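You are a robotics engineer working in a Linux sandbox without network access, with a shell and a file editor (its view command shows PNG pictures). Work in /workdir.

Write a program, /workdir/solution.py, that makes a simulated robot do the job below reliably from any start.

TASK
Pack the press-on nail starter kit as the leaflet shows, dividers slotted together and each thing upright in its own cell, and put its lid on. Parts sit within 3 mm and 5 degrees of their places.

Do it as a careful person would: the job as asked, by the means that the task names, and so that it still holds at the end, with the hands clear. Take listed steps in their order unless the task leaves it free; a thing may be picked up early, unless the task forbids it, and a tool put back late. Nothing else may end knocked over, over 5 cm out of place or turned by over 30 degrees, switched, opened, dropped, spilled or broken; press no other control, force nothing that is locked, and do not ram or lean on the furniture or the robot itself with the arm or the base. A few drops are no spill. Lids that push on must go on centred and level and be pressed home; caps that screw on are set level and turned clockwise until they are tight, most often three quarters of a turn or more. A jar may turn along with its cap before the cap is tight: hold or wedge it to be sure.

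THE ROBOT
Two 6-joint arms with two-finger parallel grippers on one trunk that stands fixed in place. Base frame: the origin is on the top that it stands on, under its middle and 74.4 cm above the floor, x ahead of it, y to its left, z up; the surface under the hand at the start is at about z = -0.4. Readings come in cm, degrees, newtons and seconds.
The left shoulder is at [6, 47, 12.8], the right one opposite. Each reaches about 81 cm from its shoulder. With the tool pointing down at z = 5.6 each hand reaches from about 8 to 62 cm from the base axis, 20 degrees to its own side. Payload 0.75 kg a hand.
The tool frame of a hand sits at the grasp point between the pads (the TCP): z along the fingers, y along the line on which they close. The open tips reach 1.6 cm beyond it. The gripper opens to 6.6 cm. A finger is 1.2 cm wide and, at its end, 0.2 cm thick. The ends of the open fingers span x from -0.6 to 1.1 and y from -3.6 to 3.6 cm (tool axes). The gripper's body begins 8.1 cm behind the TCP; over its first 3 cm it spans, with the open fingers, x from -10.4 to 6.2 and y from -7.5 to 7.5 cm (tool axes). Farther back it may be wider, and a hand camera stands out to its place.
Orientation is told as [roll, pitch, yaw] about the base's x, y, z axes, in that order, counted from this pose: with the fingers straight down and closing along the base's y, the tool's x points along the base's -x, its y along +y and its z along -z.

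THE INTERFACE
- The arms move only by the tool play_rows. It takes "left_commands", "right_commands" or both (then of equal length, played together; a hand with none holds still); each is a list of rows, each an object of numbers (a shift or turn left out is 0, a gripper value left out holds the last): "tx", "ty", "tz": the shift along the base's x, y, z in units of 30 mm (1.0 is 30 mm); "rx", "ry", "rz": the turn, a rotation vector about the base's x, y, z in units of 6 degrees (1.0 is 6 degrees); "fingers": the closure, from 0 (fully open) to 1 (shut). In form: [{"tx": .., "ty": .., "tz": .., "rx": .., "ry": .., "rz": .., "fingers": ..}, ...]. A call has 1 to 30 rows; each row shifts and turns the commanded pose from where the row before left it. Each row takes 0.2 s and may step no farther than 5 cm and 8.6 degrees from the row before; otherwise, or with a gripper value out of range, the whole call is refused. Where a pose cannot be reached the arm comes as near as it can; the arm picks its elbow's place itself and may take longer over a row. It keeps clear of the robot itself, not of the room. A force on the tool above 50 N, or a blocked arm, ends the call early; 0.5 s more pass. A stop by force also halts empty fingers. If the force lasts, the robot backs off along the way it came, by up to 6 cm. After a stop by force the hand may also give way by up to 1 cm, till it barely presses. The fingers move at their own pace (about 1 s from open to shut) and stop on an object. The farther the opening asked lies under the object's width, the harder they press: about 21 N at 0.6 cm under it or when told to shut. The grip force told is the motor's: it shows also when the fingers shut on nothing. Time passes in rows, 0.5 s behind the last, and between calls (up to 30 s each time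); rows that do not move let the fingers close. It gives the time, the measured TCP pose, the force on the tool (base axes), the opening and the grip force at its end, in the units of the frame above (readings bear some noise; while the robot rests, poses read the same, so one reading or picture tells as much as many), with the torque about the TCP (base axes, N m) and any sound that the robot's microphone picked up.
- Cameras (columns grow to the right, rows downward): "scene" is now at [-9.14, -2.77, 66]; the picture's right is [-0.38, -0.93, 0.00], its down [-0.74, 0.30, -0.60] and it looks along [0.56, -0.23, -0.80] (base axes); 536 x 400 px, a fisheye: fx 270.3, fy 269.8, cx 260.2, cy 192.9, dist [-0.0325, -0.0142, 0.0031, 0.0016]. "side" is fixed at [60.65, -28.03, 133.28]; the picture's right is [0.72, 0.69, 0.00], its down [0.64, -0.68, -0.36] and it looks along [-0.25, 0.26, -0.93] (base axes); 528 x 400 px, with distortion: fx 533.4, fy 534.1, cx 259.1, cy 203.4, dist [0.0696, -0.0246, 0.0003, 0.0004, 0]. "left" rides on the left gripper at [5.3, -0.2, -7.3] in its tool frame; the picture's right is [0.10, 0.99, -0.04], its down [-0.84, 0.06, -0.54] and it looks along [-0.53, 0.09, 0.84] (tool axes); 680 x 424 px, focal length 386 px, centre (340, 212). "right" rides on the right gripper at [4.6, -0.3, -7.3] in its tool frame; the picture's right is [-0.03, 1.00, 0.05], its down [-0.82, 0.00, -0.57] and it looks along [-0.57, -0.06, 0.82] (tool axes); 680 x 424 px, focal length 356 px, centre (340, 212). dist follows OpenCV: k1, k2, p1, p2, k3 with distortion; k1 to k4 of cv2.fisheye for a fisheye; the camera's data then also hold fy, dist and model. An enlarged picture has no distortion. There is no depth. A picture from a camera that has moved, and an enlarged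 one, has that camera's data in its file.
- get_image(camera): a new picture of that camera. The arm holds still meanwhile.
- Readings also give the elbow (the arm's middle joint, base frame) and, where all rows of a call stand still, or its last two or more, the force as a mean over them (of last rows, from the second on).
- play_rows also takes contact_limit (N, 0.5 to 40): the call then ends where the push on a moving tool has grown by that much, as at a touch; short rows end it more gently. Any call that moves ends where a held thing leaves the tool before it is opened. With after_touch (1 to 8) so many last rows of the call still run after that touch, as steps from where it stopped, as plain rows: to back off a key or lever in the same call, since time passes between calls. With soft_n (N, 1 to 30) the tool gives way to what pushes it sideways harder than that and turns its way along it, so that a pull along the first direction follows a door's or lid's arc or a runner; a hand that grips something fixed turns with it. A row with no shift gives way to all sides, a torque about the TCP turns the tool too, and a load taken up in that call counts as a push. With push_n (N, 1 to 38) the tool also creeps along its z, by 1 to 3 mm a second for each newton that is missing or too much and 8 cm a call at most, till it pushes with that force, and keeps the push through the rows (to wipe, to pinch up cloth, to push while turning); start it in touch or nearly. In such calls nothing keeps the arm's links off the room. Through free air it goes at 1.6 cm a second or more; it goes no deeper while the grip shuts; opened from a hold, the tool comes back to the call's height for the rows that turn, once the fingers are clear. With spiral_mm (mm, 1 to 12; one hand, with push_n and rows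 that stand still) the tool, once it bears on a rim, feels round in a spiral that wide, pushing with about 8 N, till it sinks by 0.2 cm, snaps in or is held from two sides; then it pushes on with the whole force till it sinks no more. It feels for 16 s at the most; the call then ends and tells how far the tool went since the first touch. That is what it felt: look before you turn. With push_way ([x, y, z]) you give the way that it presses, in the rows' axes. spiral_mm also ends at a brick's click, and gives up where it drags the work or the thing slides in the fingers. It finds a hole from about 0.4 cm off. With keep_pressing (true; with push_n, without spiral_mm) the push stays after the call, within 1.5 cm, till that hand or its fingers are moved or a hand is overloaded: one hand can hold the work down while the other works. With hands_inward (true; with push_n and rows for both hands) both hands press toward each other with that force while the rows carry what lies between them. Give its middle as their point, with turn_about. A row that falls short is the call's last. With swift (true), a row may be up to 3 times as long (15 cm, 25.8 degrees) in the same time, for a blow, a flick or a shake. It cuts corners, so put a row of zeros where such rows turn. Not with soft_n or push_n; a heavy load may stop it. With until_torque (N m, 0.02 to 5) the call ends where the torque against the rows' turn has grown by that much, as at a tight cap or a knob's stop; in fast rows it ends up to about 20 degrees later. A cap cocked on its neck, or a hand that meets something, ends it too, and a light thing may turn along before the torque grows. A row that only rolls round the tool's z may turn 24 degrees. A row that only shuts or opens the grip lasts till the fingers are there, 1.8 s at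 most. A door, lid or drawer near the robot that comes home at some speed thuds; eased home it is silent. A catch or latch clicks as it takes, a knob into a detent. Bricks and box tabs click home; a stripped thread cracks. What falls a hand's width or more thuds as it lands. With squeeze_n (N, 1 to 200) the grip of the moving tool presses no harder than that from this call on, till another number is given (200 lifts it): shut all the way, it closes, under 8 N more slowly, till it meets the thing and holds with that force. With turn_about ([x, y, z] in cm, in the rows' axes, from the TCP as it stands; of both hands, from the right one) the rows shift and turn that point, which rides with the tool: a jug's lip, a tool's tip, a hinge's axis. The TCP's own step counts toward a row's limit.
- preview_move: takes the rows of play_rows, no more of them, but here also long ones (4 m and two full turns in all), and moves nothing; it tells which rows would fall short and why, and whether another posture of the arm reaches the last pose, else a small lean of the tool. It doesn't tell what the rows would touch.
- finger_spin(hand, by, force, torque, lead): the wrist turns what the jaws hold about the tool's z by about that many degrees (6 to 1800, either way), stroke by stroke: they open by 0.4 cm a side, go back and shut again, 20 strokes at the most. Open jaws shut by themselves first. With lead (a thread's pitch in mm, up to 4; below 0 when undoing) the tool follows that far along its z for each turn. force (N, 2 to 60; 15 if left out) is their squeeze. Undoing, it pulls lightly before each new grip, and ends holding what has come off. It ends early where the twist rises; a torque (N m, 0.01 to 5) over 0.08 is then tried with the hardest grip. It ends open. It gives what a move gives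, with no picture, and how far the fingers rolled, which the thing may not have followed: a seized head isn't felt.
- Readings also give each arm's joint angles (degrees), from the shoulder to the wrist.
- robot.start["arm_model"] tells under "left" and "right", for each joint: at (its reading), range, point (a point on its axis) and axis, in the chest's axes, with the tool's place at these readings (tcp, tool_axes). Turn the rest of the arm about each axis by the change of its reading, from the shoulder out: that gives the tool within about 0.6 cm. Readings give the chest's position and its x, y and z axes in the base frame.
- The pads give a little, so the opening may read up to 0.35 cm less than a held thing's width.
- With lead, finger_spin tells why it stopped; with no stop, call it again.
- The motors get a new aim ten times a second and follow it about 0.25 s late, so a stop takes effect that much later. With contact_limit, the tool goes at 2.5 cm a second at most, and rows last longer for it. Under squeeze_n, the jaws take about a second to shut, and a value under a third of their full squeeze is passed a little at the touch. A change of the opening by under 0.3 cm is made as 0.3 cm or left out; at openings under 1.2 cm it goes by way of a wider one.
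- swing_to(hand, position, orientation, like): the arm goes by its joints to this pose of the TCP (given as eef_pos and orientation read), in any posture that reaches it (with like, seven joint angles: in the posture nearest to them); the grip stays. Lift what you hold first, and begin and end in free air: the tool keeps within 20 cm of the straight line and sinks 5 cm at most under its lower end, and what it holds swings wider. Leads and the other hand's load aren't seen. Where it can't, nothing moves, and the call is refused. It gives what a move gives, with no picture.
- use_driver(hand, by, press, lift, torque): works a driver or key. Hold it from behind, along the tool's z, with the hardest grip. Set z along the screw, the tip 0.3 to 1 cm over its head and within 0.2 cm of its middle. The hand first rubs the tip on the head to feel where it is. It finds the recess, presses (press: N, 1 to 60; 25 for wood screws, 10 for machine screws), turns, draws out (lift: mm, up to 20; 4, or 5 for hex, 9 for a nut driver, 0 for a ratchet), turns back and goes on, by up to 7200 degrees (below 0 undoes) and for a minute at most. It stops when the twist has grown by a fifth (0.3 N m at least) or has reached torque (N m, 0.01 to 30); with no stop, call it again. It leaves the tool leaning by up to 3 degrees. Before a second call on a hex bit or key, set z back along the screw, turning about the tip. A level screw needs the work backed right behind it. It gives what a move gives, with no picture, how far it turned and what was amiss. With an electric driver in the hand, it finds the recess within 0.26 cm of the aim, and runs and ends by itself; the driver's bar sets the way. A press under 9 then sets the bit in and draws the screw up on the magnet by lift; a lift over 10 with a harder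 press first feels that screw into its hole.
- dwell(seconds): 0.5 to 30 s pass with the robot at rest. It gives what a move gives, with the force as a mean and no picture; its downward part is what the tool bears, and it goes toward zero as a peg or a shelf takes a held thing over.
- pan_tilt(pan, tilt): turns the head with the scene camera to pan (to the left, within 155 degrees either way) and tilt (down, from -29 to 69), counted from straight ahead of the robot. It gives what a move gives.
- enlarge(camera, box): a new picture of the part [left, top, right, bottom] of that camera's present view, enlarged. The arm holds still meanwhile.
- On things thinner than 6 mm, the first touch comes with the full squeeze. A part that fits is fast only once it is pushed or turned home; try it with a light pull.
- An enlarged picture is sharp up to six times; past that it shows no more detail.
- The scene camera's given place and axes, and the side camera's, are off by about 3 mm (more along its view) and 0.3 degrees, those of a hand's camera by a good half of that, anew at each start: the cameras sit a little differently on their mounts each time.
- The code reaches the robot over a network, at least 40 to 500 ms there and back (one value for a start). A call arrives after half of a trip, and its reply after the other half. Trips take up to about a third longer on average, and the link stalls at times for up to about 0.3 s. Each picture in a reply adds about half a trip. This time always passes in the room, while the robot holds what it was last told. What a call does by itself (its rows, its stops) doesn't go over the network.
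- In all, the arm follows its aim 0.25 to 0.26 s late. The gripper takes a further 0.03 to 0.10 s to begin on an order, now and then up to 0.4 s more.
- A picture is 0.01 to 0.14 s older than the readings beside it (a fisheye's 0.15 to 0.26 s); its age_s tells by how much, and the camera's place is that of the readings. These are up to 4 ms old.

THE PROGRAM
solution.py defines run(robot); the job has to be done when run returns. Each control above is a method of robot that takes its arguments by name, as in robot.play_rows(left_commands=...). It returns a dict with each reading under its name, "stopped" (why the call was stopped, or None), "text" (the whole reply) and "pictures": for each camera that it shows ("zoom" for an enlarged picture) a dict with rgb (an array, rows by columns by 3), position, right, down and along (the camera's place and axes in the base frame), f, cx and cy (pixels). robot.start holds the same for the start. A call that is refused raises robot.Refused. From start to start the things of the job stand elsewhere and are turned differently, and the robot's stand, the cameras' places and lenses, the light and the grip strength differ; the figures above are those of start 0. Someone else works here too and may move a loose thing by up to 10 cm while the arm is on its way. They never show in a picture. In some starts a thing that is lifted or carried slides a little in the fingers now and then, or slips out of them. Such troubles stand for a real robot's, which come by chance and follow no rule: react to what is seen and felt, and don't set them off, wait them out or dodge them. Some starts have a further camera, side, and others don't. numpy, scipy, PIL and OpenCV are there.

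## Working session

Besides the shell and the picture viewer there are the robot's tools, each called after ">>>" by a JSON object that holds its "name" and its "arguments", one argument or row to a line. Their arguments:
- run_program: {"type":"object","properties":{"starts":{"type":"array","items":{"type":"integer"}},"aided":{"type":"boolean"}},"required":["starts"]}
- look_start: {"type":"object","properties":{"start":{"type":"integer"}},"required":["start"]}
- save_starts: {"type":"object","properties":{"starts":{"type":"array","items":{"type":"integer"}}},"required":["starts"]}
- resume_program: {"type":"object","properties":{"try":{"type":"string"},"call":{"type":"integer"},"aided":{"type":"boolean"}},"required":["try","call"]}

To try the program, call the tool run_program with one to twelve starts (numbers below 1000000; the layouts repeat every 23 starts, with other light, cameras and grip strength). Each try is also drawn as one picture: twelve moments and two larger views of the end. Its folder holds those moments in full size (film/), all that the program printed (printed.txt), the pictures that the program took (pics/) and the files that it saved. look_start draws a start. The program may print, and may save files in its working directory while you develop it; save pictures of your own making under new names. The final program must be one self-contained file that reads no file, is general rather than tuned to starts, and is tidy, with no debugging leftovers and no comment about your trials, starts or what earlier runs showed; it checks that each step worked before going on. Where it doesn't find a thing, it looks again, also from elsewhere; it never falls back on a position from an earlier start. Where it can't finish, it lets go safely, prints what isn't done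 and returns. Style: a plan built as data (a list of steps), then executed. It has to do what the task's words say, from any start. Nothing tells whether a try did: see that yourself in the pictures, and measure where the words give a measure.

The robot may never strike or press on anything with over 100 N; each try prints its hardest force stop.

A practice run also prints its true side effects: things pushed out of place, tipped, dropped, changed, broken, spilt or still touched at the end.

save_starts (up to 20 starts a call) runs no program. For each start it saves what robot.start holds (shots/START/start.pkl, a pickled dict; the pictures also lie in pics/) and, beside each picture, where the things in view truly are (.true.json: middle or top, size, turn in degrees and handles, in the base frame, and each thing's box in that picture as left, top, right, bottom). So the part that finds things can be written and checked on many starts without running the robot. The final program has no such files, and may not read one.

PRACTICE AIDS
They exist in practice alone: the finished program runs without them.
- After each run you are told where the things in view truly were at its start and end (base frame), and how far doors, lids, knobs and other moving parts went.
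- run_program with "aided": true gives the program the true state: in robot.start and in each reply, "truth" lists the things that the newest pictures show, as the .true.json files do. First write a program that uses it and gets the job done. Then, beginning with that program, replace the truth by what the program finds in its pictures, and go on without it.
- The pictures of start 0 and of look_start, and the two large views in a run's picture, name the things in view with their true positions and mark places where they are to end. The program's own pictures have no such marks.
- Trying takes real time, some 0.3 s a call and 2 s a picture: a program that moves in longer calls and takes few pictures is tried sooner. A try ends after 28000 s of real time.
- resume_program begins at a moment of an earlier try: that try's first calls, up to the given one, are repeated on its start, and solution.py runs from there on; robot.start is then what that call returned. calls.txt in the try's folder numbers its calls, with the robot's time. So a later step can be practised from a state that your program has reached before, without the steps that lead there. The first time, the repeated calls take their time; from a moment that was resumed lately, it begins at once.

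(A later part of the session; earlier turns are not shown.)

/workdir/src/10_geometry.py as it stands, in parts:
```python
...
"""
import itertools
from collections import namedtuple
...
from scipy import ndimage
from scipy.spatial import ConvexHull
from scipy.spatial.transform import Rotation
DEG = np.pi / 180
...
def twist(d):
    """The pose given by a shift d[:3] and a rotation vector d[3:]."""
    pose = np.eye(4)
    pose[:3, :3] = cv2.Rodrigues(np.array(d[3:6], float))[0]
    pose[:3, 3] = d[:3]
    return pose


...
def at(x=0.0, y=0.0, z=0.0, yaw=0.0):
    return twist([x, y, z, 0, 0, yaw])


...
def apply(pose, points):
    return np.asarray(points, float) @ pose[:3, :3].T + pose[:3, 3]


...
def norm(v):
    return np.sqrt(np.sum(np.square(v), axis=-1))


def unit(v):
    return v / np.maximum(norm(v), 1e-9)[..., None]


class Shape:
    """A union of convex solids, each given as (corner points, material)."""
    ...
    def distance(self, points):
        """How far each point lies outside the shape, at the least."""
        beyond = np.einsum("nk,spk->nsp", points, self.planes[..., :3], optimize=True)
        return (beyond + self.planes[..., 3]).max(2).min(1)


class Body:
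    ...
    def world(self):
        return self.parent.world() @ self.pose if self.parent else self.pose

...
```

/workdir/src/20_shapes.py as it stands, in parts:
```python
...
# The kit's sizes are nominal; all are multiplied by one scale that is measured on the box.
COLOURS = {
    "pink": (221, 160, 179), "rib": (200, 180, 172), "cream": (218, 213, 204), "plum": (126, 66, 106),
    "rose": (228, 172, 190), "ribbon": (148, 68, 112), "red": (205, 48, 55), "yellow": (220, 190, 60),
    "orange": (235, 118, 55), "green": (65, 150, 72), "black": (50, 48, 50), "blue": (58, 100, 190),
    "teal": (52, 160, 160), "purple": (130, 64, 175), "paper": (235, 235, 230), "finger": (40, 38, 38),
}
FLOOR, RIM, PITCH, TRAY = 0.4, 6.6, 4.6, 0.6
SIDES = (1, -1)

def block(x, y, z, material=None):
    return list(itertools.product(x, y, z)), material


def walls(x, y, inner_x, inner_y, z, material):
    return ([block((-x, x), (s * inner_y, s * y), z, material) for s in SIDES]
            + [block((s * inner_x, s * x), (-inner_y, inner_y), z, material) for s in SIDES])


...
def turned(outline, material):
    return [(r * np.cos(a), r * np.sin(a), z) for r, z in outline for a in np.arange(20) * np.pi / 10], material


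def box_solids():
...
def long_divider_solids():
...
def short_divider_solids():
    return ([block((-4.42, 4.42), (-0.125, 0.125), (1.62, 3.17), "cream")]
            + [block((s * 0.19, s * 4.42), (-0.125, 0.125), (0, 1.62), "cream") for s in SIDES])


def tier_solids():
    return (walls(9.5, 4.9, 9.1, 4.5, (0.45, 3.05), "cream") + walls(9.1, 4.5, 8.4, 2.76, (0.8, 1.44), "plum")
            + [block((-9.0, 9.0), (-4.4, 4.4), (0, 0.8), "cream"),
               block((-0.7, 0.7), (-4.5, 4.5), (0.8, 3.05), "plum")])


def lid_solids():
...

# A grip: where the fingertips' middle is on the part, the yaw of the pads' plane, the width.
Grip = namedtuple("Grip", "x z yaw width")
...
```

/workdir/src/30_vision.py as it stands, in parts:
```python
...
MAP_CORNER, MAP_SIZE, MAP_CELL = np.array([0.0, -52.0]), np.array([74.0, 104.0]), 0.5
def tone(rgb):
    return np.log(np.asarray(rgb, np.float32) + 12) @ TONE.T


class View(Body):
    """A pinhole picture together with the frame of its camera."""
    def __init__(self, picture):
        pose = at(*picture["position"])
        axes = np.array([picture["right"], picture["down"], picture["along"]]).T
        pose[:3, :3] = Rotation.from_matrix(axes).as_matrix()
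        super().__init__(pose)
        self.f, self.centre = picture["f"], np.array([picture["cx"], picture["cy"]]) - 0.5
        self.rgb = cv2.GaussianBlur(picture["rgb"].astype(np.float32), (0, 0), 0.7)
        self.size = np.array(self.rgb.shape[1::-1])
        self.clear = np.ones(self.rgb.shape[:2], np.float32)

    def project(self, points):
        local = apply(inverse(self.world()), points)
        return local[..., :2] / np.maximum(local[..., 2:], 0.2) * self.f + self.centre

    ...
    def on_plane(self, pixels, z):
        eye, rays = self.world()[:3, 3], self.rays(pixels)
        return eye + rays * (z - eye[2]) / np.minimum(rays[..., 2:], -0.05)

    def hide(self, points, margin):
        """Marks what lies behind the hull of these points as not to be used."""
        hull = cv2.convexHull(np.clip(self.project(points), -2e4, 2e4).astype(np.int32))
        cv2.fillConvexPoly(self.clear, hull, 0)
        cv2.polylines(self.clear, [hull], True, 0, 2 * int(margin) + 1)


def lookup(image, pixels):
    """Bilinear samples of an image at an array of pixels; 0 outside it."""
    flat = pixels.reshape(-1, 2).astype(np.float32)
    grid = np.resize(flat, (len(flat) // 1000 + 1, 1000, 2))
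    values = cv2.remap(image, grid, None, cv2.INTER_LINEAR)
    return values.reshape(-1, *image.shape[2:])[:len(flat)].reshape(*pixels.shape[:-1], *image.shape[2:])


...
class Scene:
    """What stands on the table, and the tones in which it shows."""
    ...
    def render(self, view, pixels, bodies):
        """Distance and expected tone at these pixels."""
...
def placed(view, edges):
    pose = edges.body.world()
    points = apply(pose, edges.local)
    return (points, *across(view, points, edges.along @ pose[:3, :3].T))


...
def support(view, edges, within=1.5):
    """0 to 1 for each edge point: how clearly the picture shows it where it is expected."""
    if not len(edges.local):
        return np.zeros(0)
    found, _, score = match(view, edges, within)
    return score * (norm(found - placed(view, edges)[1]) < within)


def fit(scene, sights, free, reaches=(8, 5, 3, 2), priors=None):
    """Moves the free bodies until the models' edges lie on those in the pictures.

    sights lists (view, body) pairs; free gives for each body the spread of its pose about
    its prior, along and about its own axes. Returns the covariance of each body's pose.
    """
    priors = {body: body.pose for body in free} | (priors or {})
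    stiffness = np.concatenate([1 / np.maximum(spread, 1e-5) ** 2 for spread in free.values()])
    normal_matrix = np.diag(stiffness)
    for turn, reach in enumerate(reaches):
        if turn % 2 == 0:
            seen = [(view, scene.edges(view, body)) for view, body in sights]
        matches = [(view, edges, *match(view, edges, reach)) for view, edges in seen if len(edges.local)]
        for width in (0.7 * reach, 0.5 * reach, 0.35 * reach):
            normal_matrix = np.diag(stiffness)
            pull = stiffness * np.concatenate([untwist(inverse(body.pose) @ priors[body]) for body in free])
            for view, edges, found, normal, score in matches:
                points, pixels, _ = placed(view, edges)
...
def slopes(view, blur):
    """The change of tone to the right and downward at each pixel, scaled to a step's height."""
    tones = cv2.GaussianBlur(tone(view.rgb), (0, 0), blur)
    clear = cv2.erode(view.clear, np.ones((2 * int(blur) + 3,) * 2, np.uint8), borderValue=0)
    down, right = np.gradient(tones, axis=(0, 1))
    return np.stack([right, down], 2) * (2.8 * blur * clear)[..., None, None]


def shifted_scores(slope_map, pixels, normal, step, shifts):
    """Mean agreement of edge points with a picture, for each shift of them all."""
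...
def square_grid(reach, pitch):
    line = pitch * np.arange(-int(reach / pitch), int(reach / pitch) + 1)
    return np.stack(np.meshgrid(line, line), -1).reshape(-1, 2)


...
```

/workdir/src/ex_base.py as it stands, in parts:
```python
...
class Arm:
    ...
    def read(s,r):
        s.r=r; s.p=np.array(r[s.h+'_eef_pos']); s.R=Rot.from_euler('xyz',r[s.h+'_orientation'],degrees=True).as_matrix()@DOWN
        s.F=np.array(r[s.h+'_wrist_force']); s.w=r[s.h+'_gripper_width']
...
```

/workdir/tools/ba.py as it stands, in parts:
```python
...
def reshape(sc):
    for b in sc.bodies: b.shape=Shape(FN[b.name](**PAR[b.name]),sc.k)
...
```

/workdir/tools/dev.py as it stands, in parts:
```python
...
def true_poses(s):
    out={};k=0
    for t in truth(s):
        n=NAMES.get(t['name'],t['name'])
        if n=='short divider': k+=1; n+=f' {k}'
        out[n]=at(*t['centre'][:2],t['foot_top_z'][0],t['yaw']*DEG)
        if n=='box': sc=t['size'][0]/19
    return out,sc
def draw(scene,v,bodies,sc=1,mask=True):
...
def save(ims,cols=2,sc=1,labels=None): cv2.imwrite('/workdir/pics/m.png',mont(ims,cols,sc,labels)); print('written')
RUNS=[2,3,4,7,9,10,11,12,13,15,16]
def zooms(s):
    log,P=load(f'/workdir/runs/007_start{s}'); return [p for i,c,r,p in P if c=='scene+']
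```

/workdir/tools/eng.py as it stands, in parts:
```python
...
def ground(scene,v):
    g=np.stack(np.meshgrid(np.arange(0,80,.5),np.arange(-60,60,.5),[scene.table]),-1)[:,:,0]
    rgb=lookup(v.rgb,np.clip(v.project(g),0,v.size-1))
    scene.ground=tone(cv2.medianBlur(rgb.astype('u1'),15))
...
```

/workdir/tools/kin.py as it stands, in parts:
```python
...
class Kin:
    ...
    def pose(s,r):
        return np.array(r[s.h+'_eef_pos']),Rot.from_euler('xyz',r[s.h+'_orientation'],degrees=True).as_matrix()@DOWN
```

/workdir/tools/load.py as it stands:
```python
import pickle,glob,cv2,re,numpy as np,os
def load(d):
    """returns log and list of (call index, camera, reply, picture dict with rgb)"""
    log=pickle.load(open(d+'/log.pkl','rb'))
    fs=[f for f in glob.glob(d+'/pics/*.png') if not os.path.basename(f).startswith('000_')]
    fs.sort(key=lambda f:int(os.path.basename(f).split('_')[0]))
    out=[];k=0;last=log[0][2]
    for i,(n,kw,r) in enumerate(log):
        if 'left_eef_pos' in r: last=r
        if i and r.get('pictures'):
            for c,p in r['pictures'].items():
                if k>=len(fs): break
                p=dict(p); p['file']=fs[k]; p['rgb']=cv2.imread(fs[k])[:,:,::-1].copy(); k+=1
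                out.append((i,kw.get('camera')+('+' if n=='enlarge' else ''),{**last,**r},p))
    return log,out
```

View /workdir/pics/m.png

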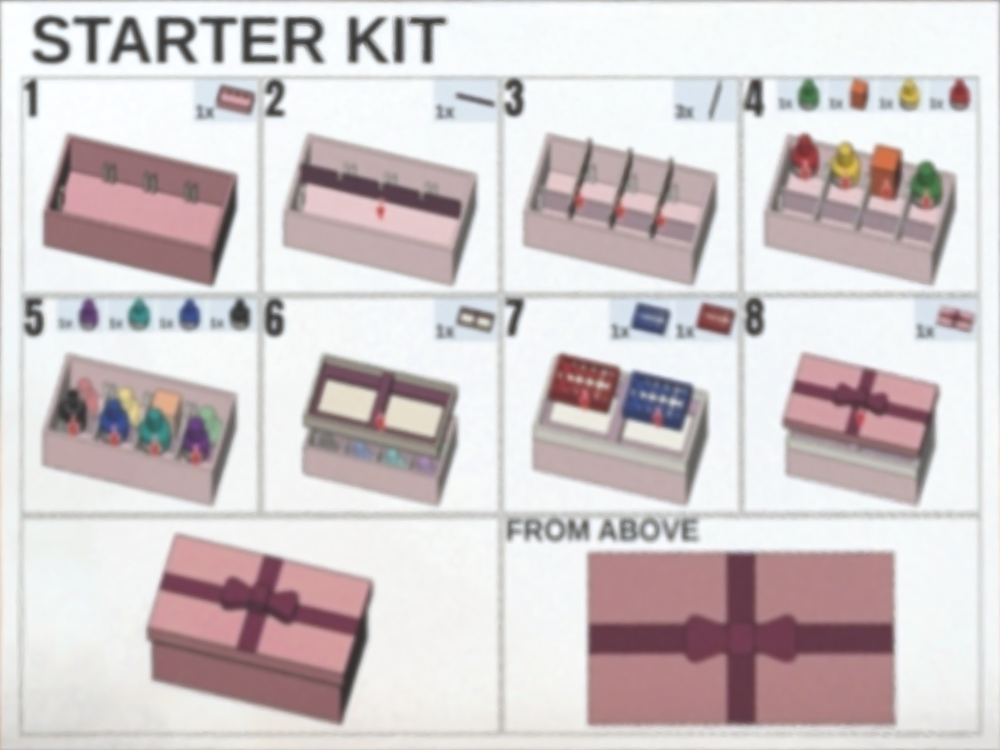

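```bash
cd /workdir && python3 - <<'E'
import re
s=open('src/20_shapes.py').read()
a=s.index('# A grip:')
s=s[:a]+'''def on_leaflet(spots, lift=0.0):
    """Points on the leaning leaflet, from places on its sheet of 1000 by 750."""
    flat = [((u - 500) * 0.0406, -lift, (750 - v) * 0.0387) for u, v in spots]
    return apply(twist([0, 0, 0, -29.5 * DEG, 0, 0]), flat)


def leaflet_solids():
    sheet = list(itertools.product((0, 1000), (0, 750)))
    box = np.array([(68, 133), (238, 174), (234, 215), (214, 286), (44, 246), (44, 208)])
    drawings = [box + panel for panel in ((0, 0), (240, 0), (480, 0), (720, 0), (0, 219))]
    drawings += [[(177, 535), (372, 578), (368, 630), (342, 724), (152, 678), (147, 634)],
                 list(itertools.product((588, 893), (553, 725)))]
    return ([(np.vstack([on_leaflet(sheet), on_leaflet(sheet, -0.1)]), "paper")]
            + [(np.vstack([on_leaflet(d), on_leaflet(d, 0.01)]), "print") for d in drawings])


# Where the fingertips' middle is on a part, the yaw of the pads' plane, and the width there.
Grip = namedtuple("Grip", "x z yaw width")
# turns: how often the part looks the same in a full turn; 0 if it is round.
Kind = namedtuple("Kind", "solids colour turns grips")


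def bottle(colour, body, cap):
    solids = [turned([(body, 0), (body, 2.67)], colour), turned([(body, 2.67), (0.75, 3.27)], colour),
              turned([(cap, 3.27), (cap, 5.44)], colour)]
    return Kind(solids, colour, 0, [Grip(0, 3.9, 0, 2 * cap)])


def case(colour):
    solids = walls(3.7, 2.6, 3.22, 2.12, (0, 1.87), colour) + [block((-3.22, 3.22), (-2.12, 2.12), (0, 1.46), "cream")]
    return Kind(solids, colour, 2, [Grip(0, 1.0, 0, 5.2)])


SHORT_DIVIDER = Kind(short_divider_solids(), "cream", 2, [Grip(x, 1.7, 0, 0.24) for x in (-2.2, -1.6, 1.6, 2.2)])
KINDS = {
    "leaflet": Kind(leaflet_solids(), "paper", 1, []),
    "box": Kind(box_solids(), "pink", 2, []),
    "lid": Kind(lid_solids(), "rose", 2, [Grip(0, 2.5, 0, 1.82)]),
    "upper tier": Kind(tier_solids(), "plum", 2, [Grip(0, 1.6, 90 * DEG, 1.4)]),
    "red case": case("red"),
    "blue case": case("blue"),
    "long divider": Kind(long_divider_solids(), "plum", 2, [Grip(x, 1.4, 0, 0.24) for x in (-3.0, -1.6, 1.6, 3.0)]),
    "buffer block": Kind([block((-1.38, 1.38), (-1.38, 1.38), (0, 5.43), "orange")], "orange", 4,
                         [Grip(0, 3.9, 0, 2.8)]),
    "glue": bottle("red", 1.45, 0.68),
    "oil": bottle("yellow", 1.52, 0.78),
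    "lotion": bottle("green", 1.65, 0.87),
    "base coat": bottle("black", 1.54, 0.72),
    "top coat": bottle("blue", 1.54, 0.72),
    "remover": bottle("teal", 1.64, 0.77),
    "glitter": bottle("purple", 1.42, 0.88),
    "short divider 1": SHORT_DIVIDER,
    "short divider 2": SHORT_DIVIDER,
    "short divider 3": SHORT_DIVIDER,
}


class Part(Body):
    """A thing of the kit. Its origin is in the middle of its foot, x along its length."""

    def __init__(self, name, scale):
        super().__init__(np.eye(4), name=name)
        self.kind = KINDS[name]
        self.resize(scale)

    def resize(self, scale):
        self.scale, self.shape = scale, Shape(self.kind.solids, scale)
'''
a=s.index('COLOURS = {'); b=s.index('FLOOR, RIM')
s=s[:a]+'''COLOURS = {
    "pink": (224, 163, 178), "rib": (205, 185, 177), "cream": (228, 225, 214), "plum": (130, 80, 112),
    "rose": (238, 195, 207), "ribbon": (155, 84, 122), "red": (200, 62, 66), "yellow": (222, 190, 62),
    "orange": (232, 122, 66), "green": (70, 136, 76), "black": (54, 52, 51), "blue": (66, 98, 178),
    "teal": (58, 154, 154), "purple": (122, 70, 152), "paper": (235, 235, 230), "print": (178, 135, 140),
    "finger": (40, 38, 38),
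}
'''+s[b:]
open('src/20_shapes.py','w').write(s)
s=open('src/30_vision.py').read()
s=s.replace('''    sights lists (view, body) pairs; free gives for each body the spread of its pose about
    its prior, along and about its own axes. Returns the covariance of each body's pose.''','''    sights lists (view, body) pairs; free gives for each body the covariance of its pose about
    its prior, along and about its own axes. Returns the covariances after the fit.''')
s=s.replace('''    stiffness = np.concatenate([1 / np.maximum(spread, 1e-5) ** 2 for spread in free.values()])
    normal_matrix = np.diag(stiffness)
''','''    normal_matrix = stiffness = np.linalg.inv(block_diag(*free.values()))
''').replace("            normal_matrix = np.diag(stiffness)\n            pull = stiffness * np","            normal_matrix = stiffness.copy()\n            pull = stiffness @ np")
s=s.replace('''def fit(scene''','''def spread(body, shift, height, tilt, yaw):
    """A covariance in the body's own axes, from spreads that are told in the room's."""
    axes = block_diag(*[body.world()[:3, :3]] * 2)
    return axes.T @ np.diag(np.maximum([shift, shift, height, tilt, tilt, yaw], 1e-4) ** 2) @ axes


def fit(scene''')
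open('src/30_vision.py','w').write(s)
s=open('src/10_geometry.py').read()
s=s.replace("from scipy.spatial import ConvexHull","from scipy.linalg import block_diag\nfrom scipy.optimize import linear_sum_assignment\nfrom scipy.spatial import ConvexHull")
open('src/10_geometry.py','w').write(s)
E
cat > src/35_survey.py <<'E'


# ---------------------------------------------------------------- finding things

class Head:
    """The head camera. It stays still, so all its pictures share one frame and one colour balance."""

    def __init__(self, robot):
        self.robot = robot
        robot.pan_tilt(pan=0, tilt=55)
        self.lens = robot.get_image(camera="scene")["pictures"]["scene"]
        self.reference = None

    def enlarged(self, points):
        lens = self.lens
        local = (np.asarray(points) - lens["position"]) @ np.array([lens["right"], lens["down"], lens["along"]]).T
        matrix = np.array([[lens["f"], 0, lens["cx"]], [0, lens["fy"], lens["cy"]], [0, 0, 1]])
        pixels = cv2.fisheye.distortPoints((local[:, :2] / local[:, 2:])[None], matrix, np.array(lens["dist"]))[0]
        size = np.array(lens["rgb"].shape[1::-1])
        half = np.clip(np.ptp(pixels, axis=0).max() / 2 + 4, 32, size.min() / 2)
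        middle = np.clip((pixels.min(0) + pixels.max(0)) / 2, half, size - half)
        box = [int(edge) for edge in np.r_[middle - half, middle + half]]
        return self.robot.enlarge(camera="scene", box=box)["pictures"]["zoom"]

    def zoom(self, points):
        """A view that shows these points as large as it can."""
        view = View(self.enlarged(points))
        pixels = square_grid(250, 10) + view.size / 2
        there = self.reference.project(view.on_plane(pixels, 0))
        known = lookup(self.reference.clear, there) > 0.99
        if known.any():
            view.rgb *= np.median((lookup(self.reference.rgb, there) / (lookup(view.rgb, pixels) + 0.1))[known], 0)
        return view

    def panorama(self):
        """One sharp view of the whole work area, balanced so that the leaflet's paper is white."""
        tiles = [block((2, 72), (-46, 46), (0, 26))[0]]
        tiles += [block(x, y, (0, 4))[0] for x in ((6, 37), (35, 76)) for y in ((-44, -15), (-16, 15), (14, 44))]
        view = stitch([self.enlarged(tile) for tile in tiles])
        (left, top), (right, bottom) = np.maximum(view.project([(58, 20, 26), (48, -25, 6)]), 0).astype(int)
        rgb = view.rgb[top:bottom, left:right].reshape(-1, 3)
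        view.rgb *= COLOURS["paper"] / np.median(rgb[rgb.sum(1) >= np.percentile(rgb.sum(1), 70)], 0)
        self.reference = view
        return view


def stitch(pictures, f=800):
    """Joins enlarged pictures into one; the first must cover the others."""
    canvas = {**pictures[0], "f": f, "cx": 0.5, "cy": 0.5}
    corners = View(canvas).project([(2, -47, 0), (2, 47, 0), (72, 0, 28)])
    origin, size = corners.min(0), np.ptp(corners, axis=0).astype(int)
    layers = []
    for picture in pictures:
        ratio, rgb = f / picture["f"], picture["rgb"].astype(np.float32)
        warp = np.c_[np.eye(2) * ratio, -origin - ratio * (np.array([picture["cx"], picture["cy"]]) - 0.5)]
        layers.append((cv2.warpAffine(rgb, warp, size, borderMode=cv2.BORDER_REPLICATE),
                       cv2.warpAffine(np.ones(rgb.shape[:2]), warp, size) > 0.99))
    whole = layers[0][0].copy()
    for rgb, covered in layers[1:]:
        whole[covered] = rgb[covered] * np.median((layers[0][0][covered] + 1) / (rgb[covered] + 1), 0)
    return View({**canvas, "rgb": whole, "cx": 0.5 - origin[0], "cy": 0.5 - origin[1]})


def likeness(seen, wanted):
    """0 to 1: how alike two tones are. Hue counts most, then saturation, then brightness."""
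    saturation, hue = norm(wanted[..., 1:]), unit(wanted[..., 1:])
    miss = seen - wanted
    paler = (miss[..., 1:] * hue).sum(-1) / (0.05 + 0.28 * saturation)
    off_hue = (miss[..., 1] * hue[..., 1] - miss[..., 2] * hue[..., 0]) / (0.05 + 0.12 * saturation)
    return np.exp(-0.5 * ((miss[..., 0] / 0.35) ** 2 + paler ** 2 + off_hue ** 2))


def map_pixels(view, z, cell=MAP_CELL):
    """Where the cells of a level map at height z are in a view. Rows run along y, columns along x."""
    x, y = (np.arange(low, low + size, cell) for low, size in zip(MAP_CORNER, MAP_SIZE))
    return view.project(np.stack(np.meshgrid(x, y, [z]), -1)[:, :, 0])


def uncovered(view, bodies, margin=1):
    """The view's clear pixels that none of the bodies covers."""
    other = copy.copy(view)
    other.clear = view.clear.copy()
    for body in bodies:
        other.hide(apply(body.world(), body.shape.points), margin)
    return other.clear


def map_ground(scene, view):
    """Notes the tone of the table and trays, as the background of the things on them."""
    pixels = np.clip(map_pixels(view, scene.table), 0, view.size - 1)
    rgb = np.clip(lookup(view.rgb, pixels), 0, 255).astype(np.uint8)
    covered = lookup(uncovered(view, scene.bodies, 4), pixels) < 0.99
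    scene.ground = tone(cv2.medianBlur(cv2.inpaint(rgb, covered.astype(np.uint8), 3, cv2.INPAINT_NS), 13))


def shown_pixels(scene, view, body, pixels):
    """Which of these pixels show the body, and in what tone."""
    own, tones = scene.render(view, pixels, [body])
    others, _ = scene.render(view, pixels, [other for other in scene.bodies if other is not body])
    return (own < others) & (lookup(view.clear, pixels) > 0.99), tones


def presence(scene, view, body):
    """0 to 1: how well a head view shows the body where it is thought to be, in outline and colour."""
    corners = view.project(apply(body.world(), body.shape.points))
    pixels = corners.min(0) + (square_grid(0.5, 0.04) + 0.5) * np.ptp(corners, axis=0)
    shown, tones = shown_pixels(scene, view, body, pixels)
    edges = support(view, scene.edges(view, body, 3))
    if shown.sum() < 5 or len(edges) < 10:
        return 0.0
    return edges.mean() * np.sqrt(likeness(tone(lookup(view.rgb, pixels[shown])), tones[shown]).mean())


def ground_level(scene, view, body):
    """The height of what a body stands on: the table, or a tray, which is paler."""
    points = apply(body.world(), body.shape.points)[:, :2].astype(np.float32)
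    middle, size, angle = cv2.minAreaRect(points)
    corners = cv2.boxPoints((middle, np.add(size, 1.2), angle))
    ring = np.linspace(corners, np.roll(corners, 1, 0), 15).reshape(-1, 2)
    pixels = view.project(np.c_[ring, np.full(len(ring), scene.table + TRAY / 2)])
    pixels = pixels[lookup(uncovered(view, scene.bodies + [body]), pixels) > 0.99]
    wood = np.median(scene.ground[44:164, 10:26].reshape(-1, 3), 0)[1:]
    on_tray = len(pixels) and np.mean(tone(lookup(view.rgb, pixels))[:, 1:] @ wood < 0.65 * wood @ wood) > 0.35
    return scene.table + TRAY * body.scale * bool(on_tray)


def peaks(chart, cell, half, yaws, count):
    """The places and yaws at which a rectangle of these half sizes stands out most in a map."""
    grid = square_grid(norm(half) + 1, cell)
    best, best_yaw = np.zeros_like(chart), np.zeros_like(chart)
    for yaw in yaws:
        beyond = (np.abs(grid @ at(yaw=yaw)[:2, :2]) - half).max(1).reshape(round(len(grid) ** 0.5), -1)
        inside, around = beyond <= 0, (beyond > 0.2) & (beyond < 1)
        score = cv2.filter2D(chart, -1, (inside - 0.5 * around) / inside.sum())
        best_yaw[score > best] = yaw
        best = np.maximum(best, score)
    rows, columns = np.nonzero((best == ndimage.maximum_filter(best, int(1.5 / cell) + 3)) & (best > 0.02))
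    order = np.argsort(-best[rows, columns])[:count]
    return [(*(MAP_CORNER + cell * np.array([columns[k], rows[k]])), best_yaw[rows[k], columns[k]]) for k in order]


def guesses(scene, view, part, stance):
    """Likely places of a part in this stance, from its colour or from its thin, bright top edge."""
    size = np.ptp(apply(stance, part.shape.points), axis=0)
    free = uncovered(view, [body for body in scene.bodies if body is not part])
    tones = tone(view.rgb)
    if part.kind is SHORT_DIVIDER and size[1] < 1:
        ridge = cv2.morphologyEx(np.log(view.rgb.min(2) + 12), cv2.MORPH_TOPHAT, np.ones((7, 7)))
        marks = np.minimum(ridge / 0.2, 1) * likeness(tones, scene.tones["cream"])
        cell, z, half = 0.125, size[2], np.array([size[0] / 2, 0.16])
    else:
        marks = likeness(tones, scene.tones[part.kind.colour] - [0.15, 0, 0])
        cell, z, half = 0.25, size[2] / 2, np.maximum(size[:2] / 2, 0.5)
    chart = lookup((marks * free).astype(np.float32), map_pixels(view, scene.table + TRAY + z, cell))
    round_from_above = part.kind.turns == 0 and stance[2, 2] > 0.5
    yaws = [0] if round_from_above else np.arange(-np.pi, 0, min(1.4 * half[1] / half[0], 10 * DEG))
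    return peaks(chart, cell, half, yaws, 4)


def settle(scene, view, part, reach, turns):
    """Brings a part from a rough place to where its edges agree best with a head view."""
    start, middle = part.pose, part.middle()
    pixels_per_cm = view.f / norm(middle - view.pose[:3, 3])
    pitch = np.clip(reach * pixels_per_cm / 8, 1, 4)
    slope_map, shifts = slopes(view, 0.6 * pitch), square_grid(reach * pixels_per_cm, pitch)
    best = (0, start)
    for yaw in turns:
        part.pose = at(*middle, yaw) @ at(*-middle) @ start
        edges = scene.edges(view, part, 3 + part.shape.radius)
        if len(edges.local) > 5:
            scores = shifted_scores(slope_map, *placed(view, edges)[1:], edges.step, shifts)
            if scores.max() > best[0]:
                there = view.on_plane(view.project(middle) + shifts[scores.argmax()], middle[2])
                best = (scores.max(), at(*there - middle) @ part.pose)
    part.pose = best[1]
    fit(scene, [(view, part)], {part: spread(part, 2, 0.04 * part.shape.radius, 0, 0.2)}, (2 * pitch + 1, 4, 3, 2))


def stances(part, fallen):
    """Poses in which a part can rest, with the middle of its footprint at the origin."""
    poses = [twist([0, 0, 0, s * np.pi / 2, 0, 0]) for s in SIDES] if fallen else [np.eye(4)]
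    spans = [apply(pose, part.shape.points) for pose in poses]
    return [at(*-(span.min(0) + span.max(0))[:2] / 2, -span[:, 2].min()) @ pose for pose, span in zip(poses, spans)]


def set_height(view, part, level):
    """Slides a part along the line of sight until it rests at this level. Returns the change of distance."""
    eye, foot = view.pose[:3, 3], apply(part.pose, part.shape.points)[:, 2].min()
    ratio = (eye[2] - level) / (eye[2] - foot)
    part.pose = at(*(ratio - 1) * (np.r_[part.middle()[:2], foot] - eye)) @ part.pose
    return ratio


def find(scene, view, part, fallen=False):
    """Looks for a part all over a head view. Leaves it at the best place and returns its presence."""
    best = (0.0, part.pose)
    for stance in stances(part, fallen):
        for x, y, yaw in guesses(scene, view, part, stance):
            part.pose = at(x, y, scene.table + TRAY / 2, yaw) @ stance
            if part.shape.high[1] < 0.5 and not fallen:
                settle(scene, view, part, 1.0, np.arange(-3, 4, 1.5) * DEG)
            else:
                wide = {0: 20 * fallen, 2: 16, 4: 44}[part.kind.turns]
                settle(scene, view, part, 0.8 + 0.2 * part.shape.radius, np.arange(-wide, wide + 1, 4) * DEG)
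            best = max(best, (presence(scene, view, part), part.pose), key=lambda entry: entry[0])
            if best[0] > 0.5:
                break
    part.pose = best[1]
    return best[0]


def find_leaflet(scene, view, leaflet):
    paper = lookup(likeness(tone(view.rgb), scene.tones["paper"]), map_pixels(view, 10))
    x, y, _ = peaks(paper, MAP_CELL, np.array([17.0, 19.0]), [0], 1)[0]
    leaflet.pose = at(x - 5, y, scene.table, -90 * DEG)
    settle(scene, view, leaflet, 9, np.arange(-36, 37, 3) * DEG)
    fit(scene, [(view, leaflet)], {leaflet: spread(leaflet, 4, 3, 1 * DEG, 0.1)}, (12, 8, 6, 4, 3, 2))
    return support(view, scene.edges(view, leaflet), 2.5).mean()


def size_up(scene, view, part):
    """Gives a part the size at which, looking the same, it stands on the table."""
    eye = view.pose[:3, 3]
    ratio = (eye[2] - scene.table) / (eye[2] - part.pose[2, 3])
    part.pose = at(*(ratio - 1) * (part.pose[:3, 3] - eye)) @ part.pose
    part.resize(part.scale * ratio)
E
sed -i 's/^import itertools/import copy\nimport itertools/' src/10_geometry.py
cat > tools/t8.py <<'E'
from dev import *
class Fake:
    def __init__(s,n): s.z=zooms(n)
def survey(s):
    H=Head.__new__(Head); z=zooms(s); H.enlarged=lambda t:z.pop(0); v=H.panorama()
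    S=Scene(); map_ground(S,v); out=[]; scale=.96
    for n in KINDS:
        p=Part(n,scale if n!='leaflet' else 1); t=time.time()
        sc=find_leaflet(S,v,p) if n=='leaflet' else find(S,v,p)
        if n=='box': fit(S,[(v,p)],{p:spread(p,3,3,0,.1)},(5,3,2,2))
        if n in('box','leaflet'): size_up(S,v,p)
        if n=='box': scale=p.scale
        S.bodies.append(p); out.append((sc,time.time()-t))
    map_ground(S,v)
    for p in S.bodies[2:]:
        set_height(v,p,ground_level(S,v,p)); fit(S,[(v,p)],{p:spread(p,1,0,0,.1)},(3,2))
    return S,v,np.array(out)
if __name__=='__main__':
  ims=[]
  for s in map(int,sys.argv[1:]) if sys.argv[1:] else RUNS:
    S,v,o=survey(s); T,sc=true_poses(s)
    print(s,'%.3f %.3f'%(sc,S.bodies[1].scale),'t %.1f'%o[:,1].sum(),(o[:,0]*100).astype(int),[p.name for p in S.bodies[2:] if p.pose[2,3]<S.table+.2])
    E={n:min((p.pose[:2,3]-T[n][:2,3] for p in S.bodies if p.kind is KINDS[n]),key=norm) for n in T}; m=np.median(list(E.values()),0)
    print('    ',{n:E[n]-m for n in E if norm(E[n]-m)>.35},np.array([int(100*presence(S,v,p)) for p in S.bodies]))
    ims.append(draw(S,v,S.bodies))
  save(ims[:2],1)
E
python3 tools/t8.py
```

```text
2 0.953 0.952 t 10.6 [ 15  43  60  68  36  24  54  34  52  46  43  53  47  51  52  54  67  62] ['glitter']
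     {} [  7  43  66  73  36  24  54  33  48  46  43  51  48  47  55  54  64  61]
3 0.932 0.927 t 10.5 [ 17  30  67  61  41  28  33  46  43  56  46  21  47  43  36  70  35  65] ['base coat']
     {'short divider 3': array([-5.02, -1.50]), 'base coat': array([-47.13,  14.32])} [  8  29  69  64  40  27  34  44  45  56  45  25  45  48  34  65  29  59]
4 0.942 0.942 t 8.7 [ 63  43  63  67  22  36  42  77  37  50  38  32  45  41  57  64  61  54] ['base coat']
     {} [ 44  42  66  66  22  36  42  76  37  50  40  33  45  42  57  57  60  58]
7 0.942 0.940 t 10.1 [ 29  41  71  59  26  32  48  50  42  39  40  41  49  44  45  55  55  56] ['glitter']
     {} [ 17  44  71  61  25  33  49  54  41  37  38  39  49  43  46  56  58  55]
9 0.942 0.933 t 11.9 [ 25  36  58  61  34  30  47  27  36  42  47  52  51  49  43  72  73  39] ['glitter', 'short divider 3']
     {'upper tier': array([ 0.42,  0.48]), 'short divider 2': array([ -2.45, -11.18]), 'lid': array([ 0.57,  0.33])} [ 13  34  64  64  33  30  46  28  38  40  48  50  50  50  46  70  74  40]
10 0.958 0.962 t 12.1 [ 17  47  70  65  39  33  35  59  40  34  36  48  46  46  42  34  17  17] ['glitter', 'short divider 1', 'short divider 2', 'short divider 3']
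     {'short divider 1': array([-11.79, -17.32]), 'short divider 2': array([ 23.46, -10.87]), 'short divider 3': array([ 22.06,   0.43])} [  7  47  72  68  38  32  36  58  39  33  36  47  47  45  40  32  19  20]
11 0.926 0.923 t 12.6 [ 67  33  65  48  15  17  43  31  30  38  43  19  50  43  46  26  48  57] ['base coat', 'short divider 1']
     {'short divider 3': array([-2.15, -1.64]), 'base coat': array([-44.39,  11.32])} [ 58  31  67  48  14  16  42  33  29  37  42  18  52  43  47  17  49  61]
12 0.947 0.944 t 10.0 [ 30  26  63  53  12  37  44  68  51  31  41  19  43  46  58  50  37   6] ['oil']
     {'short divider 1': array([-0.20, -1.46]), 'short divider 2': array([  1.16, -10.76]), 'base coat': array([-31.02,  15.58]), 'red case': array([-1.01,  1.15])} [ 19  25  67  57  11  37  47  70  48  32  39  23  41  44  60  50  38   6]
13 0.995 0.985 t 10.3 [ 73  35  55  59  36  34  37  56  31  43  38  52  50  31  35  21  22  19] ['remover', 'short divider 1']
     {'short divider 1': array([  0.10,  17.37]), 'upper tier': array([ 0.02,  0.39]), 'short divider 2': array([ 2.99,  4.83]), 'short divider 3': array([  4.89,  16.63]), 'lid': array([-0.19,  0.34])} [ 63  36  60  58  35  34  40  52  32  41  33  50  48  31  34  18  22  18]
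15 0.984 0.997 t 12.7 [ 71  23   7  46  32  27  28  41  33  45  43  18  44  41  49  17  25  47] ['lid', 'short divider 1', 'short divider 2']
     {'long divider': array([-0.47, -1.63]), 'short divider 1': array([11.63, -9.23]), 'upper tier': array([ 0.14, -0.58]), 'short divider 2': array([  5.83, -20.13]), 'short divider 3': array([ 6.83, -8.03]), 'lid': array([-4.88, 49.06]), 'base coat': array([-44.39,  21.72]), 'red case': array([-0.14, -0.36])} [ 62  22   4  49  32  27  29  39  33  46  45  20  42  40  49  17  24  47]
16 0.963 0.976 t 12.0 [ 76  16   9   7  29  41  46   5  39  45  41  14  47  47  51  59  21  32] ['buffer block', 'glue', 'oil', 'short divider 2', 'short divider 3']
     {'box': array([-10.31, -22.32]), 'short divider 1': array([-7.08, -7.99]), 'upper tier': array([-3.81, 43.69]), 'short divider 3': array([  1.11,  10.31]), 'lid': array([16.72, -0.38]), 'glue': array([ 0.44, -0.00]), 'buffer block': array([-2.23, -9.67]), 'base coat': array([-34.95,  28.46])} [ 64  17   9   8  28  39  47   5  40  46  40  15  45  46  49  44  20  35]
written
```

```bash
cd /workdir && cat > tools/t9.py <<'E'
from dev import *
ims=[]
for s in(10,13,15,16):
    H=Head.__new__(Head); z=zooms(s); H.enlarged=lambda t:z.pop(0); v=H.panorama(); S=Scene(); t=tone(v.rgb)
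    g=lambda m:cv2.cvtColor((np.clip(m,0,1)*255).astype('u1'),cv2.COLOR_GRAY2BGR)
    ridge = cv2.morphologyEx(np.log(v.rgb.min(2) + 12), cv2.MORPH_TOPHAT, np.ones((7, 7)))
    c=np.dstack([np.minimum(ridge/.2,1)*likeness(t,S.tones['cream']),likeness(t,S.tones['rose']-[.15,0,0]),likeness(t,S.tones['pink']-[.15,0,0])])
    ims+=[x[330:760,220:1220] for x in (np.clip(v.rgb[:,:,::-1],0,255).astype('u1'),(c*255).astype('u1'))]
save(ims,2,.8)
E
python3 tools/t9.py
```

```text
written
```

View /workdir/pics/m.png

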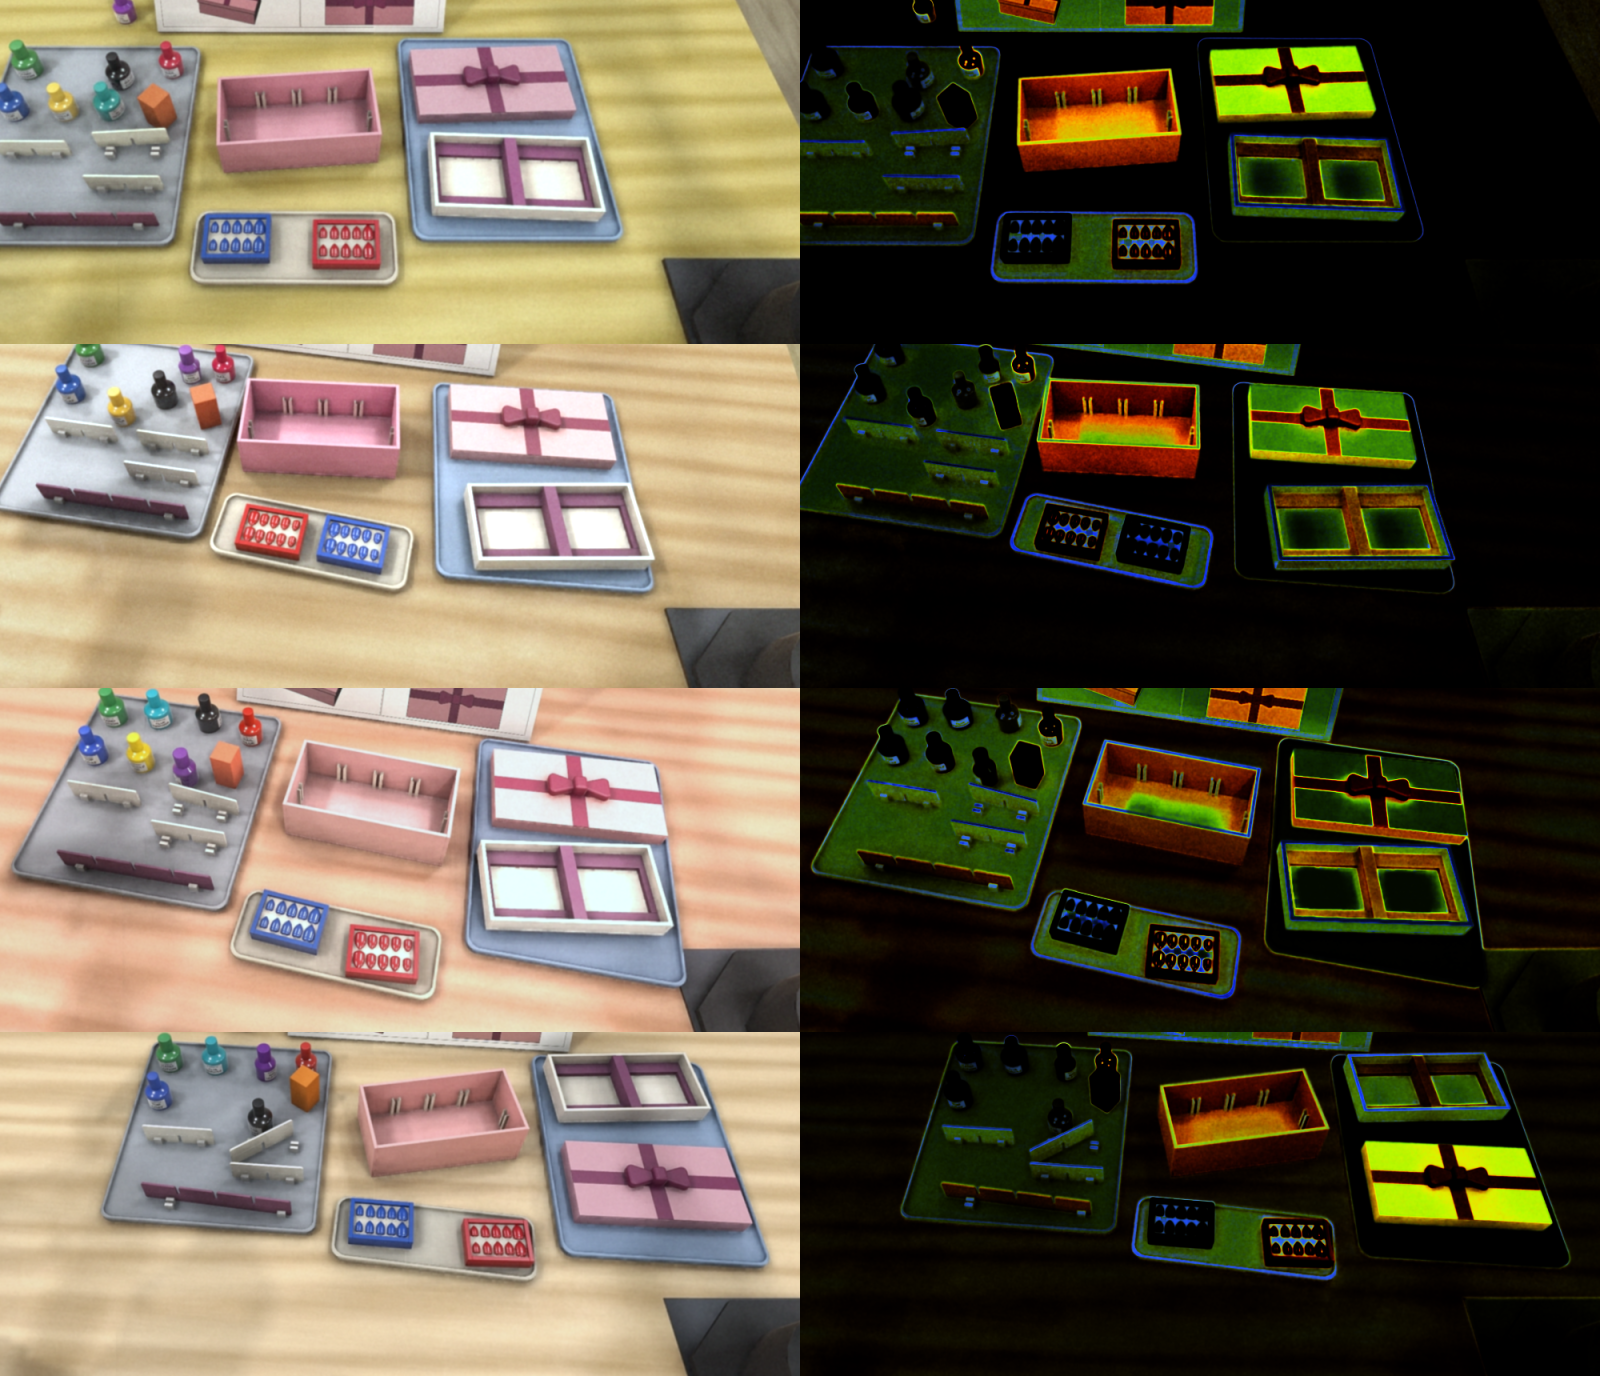

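```bash
cd /workdir && cat > tools/t10.py <<'E'
from dev import *
ims=[]
for s in(1,5,6,8):
    log,P=load(f'runs/006_start{s}'); T,sc=true_poses(s); Z=[View(p) for i,c,r,p in P if c=='scene+']
    S=Scene(); S.table=T['box'][2,3]; map_ground(S,Z[0]); p=Part('red case',sc); p.pose=T['red case']
    v=max((v for v in Z if np.abs(v.project(p.middle())-268).max()<190),key=lambda v:v.f)
    fit(S,[(v,p)],{p:spread(p,1,0,0,.1)},(25,20,14,10,8,5,3,2))
    g=np.stack(np.meshgrid(np.arange(-4,4,.01),np.arange(3,-3,-.01),[1.6]),-1)[:,:,0]
    im=np.clip(lookup(v.rgb,v.project(apply(p.pose,g*sc))),0,255).astype('u1')[:,:,::-1].copy()
    for x in range(0,800,100):
        for y in range(0,600,100): cv2.circle(im,(x,y),2,(0,255,0),-1)
    ims.append(im); print(v.f)
save(ims[:2],2,1)
E
python3 tools/t10.py
```

```text
1180.8
1058.2
1122.7
1045.6
written
```

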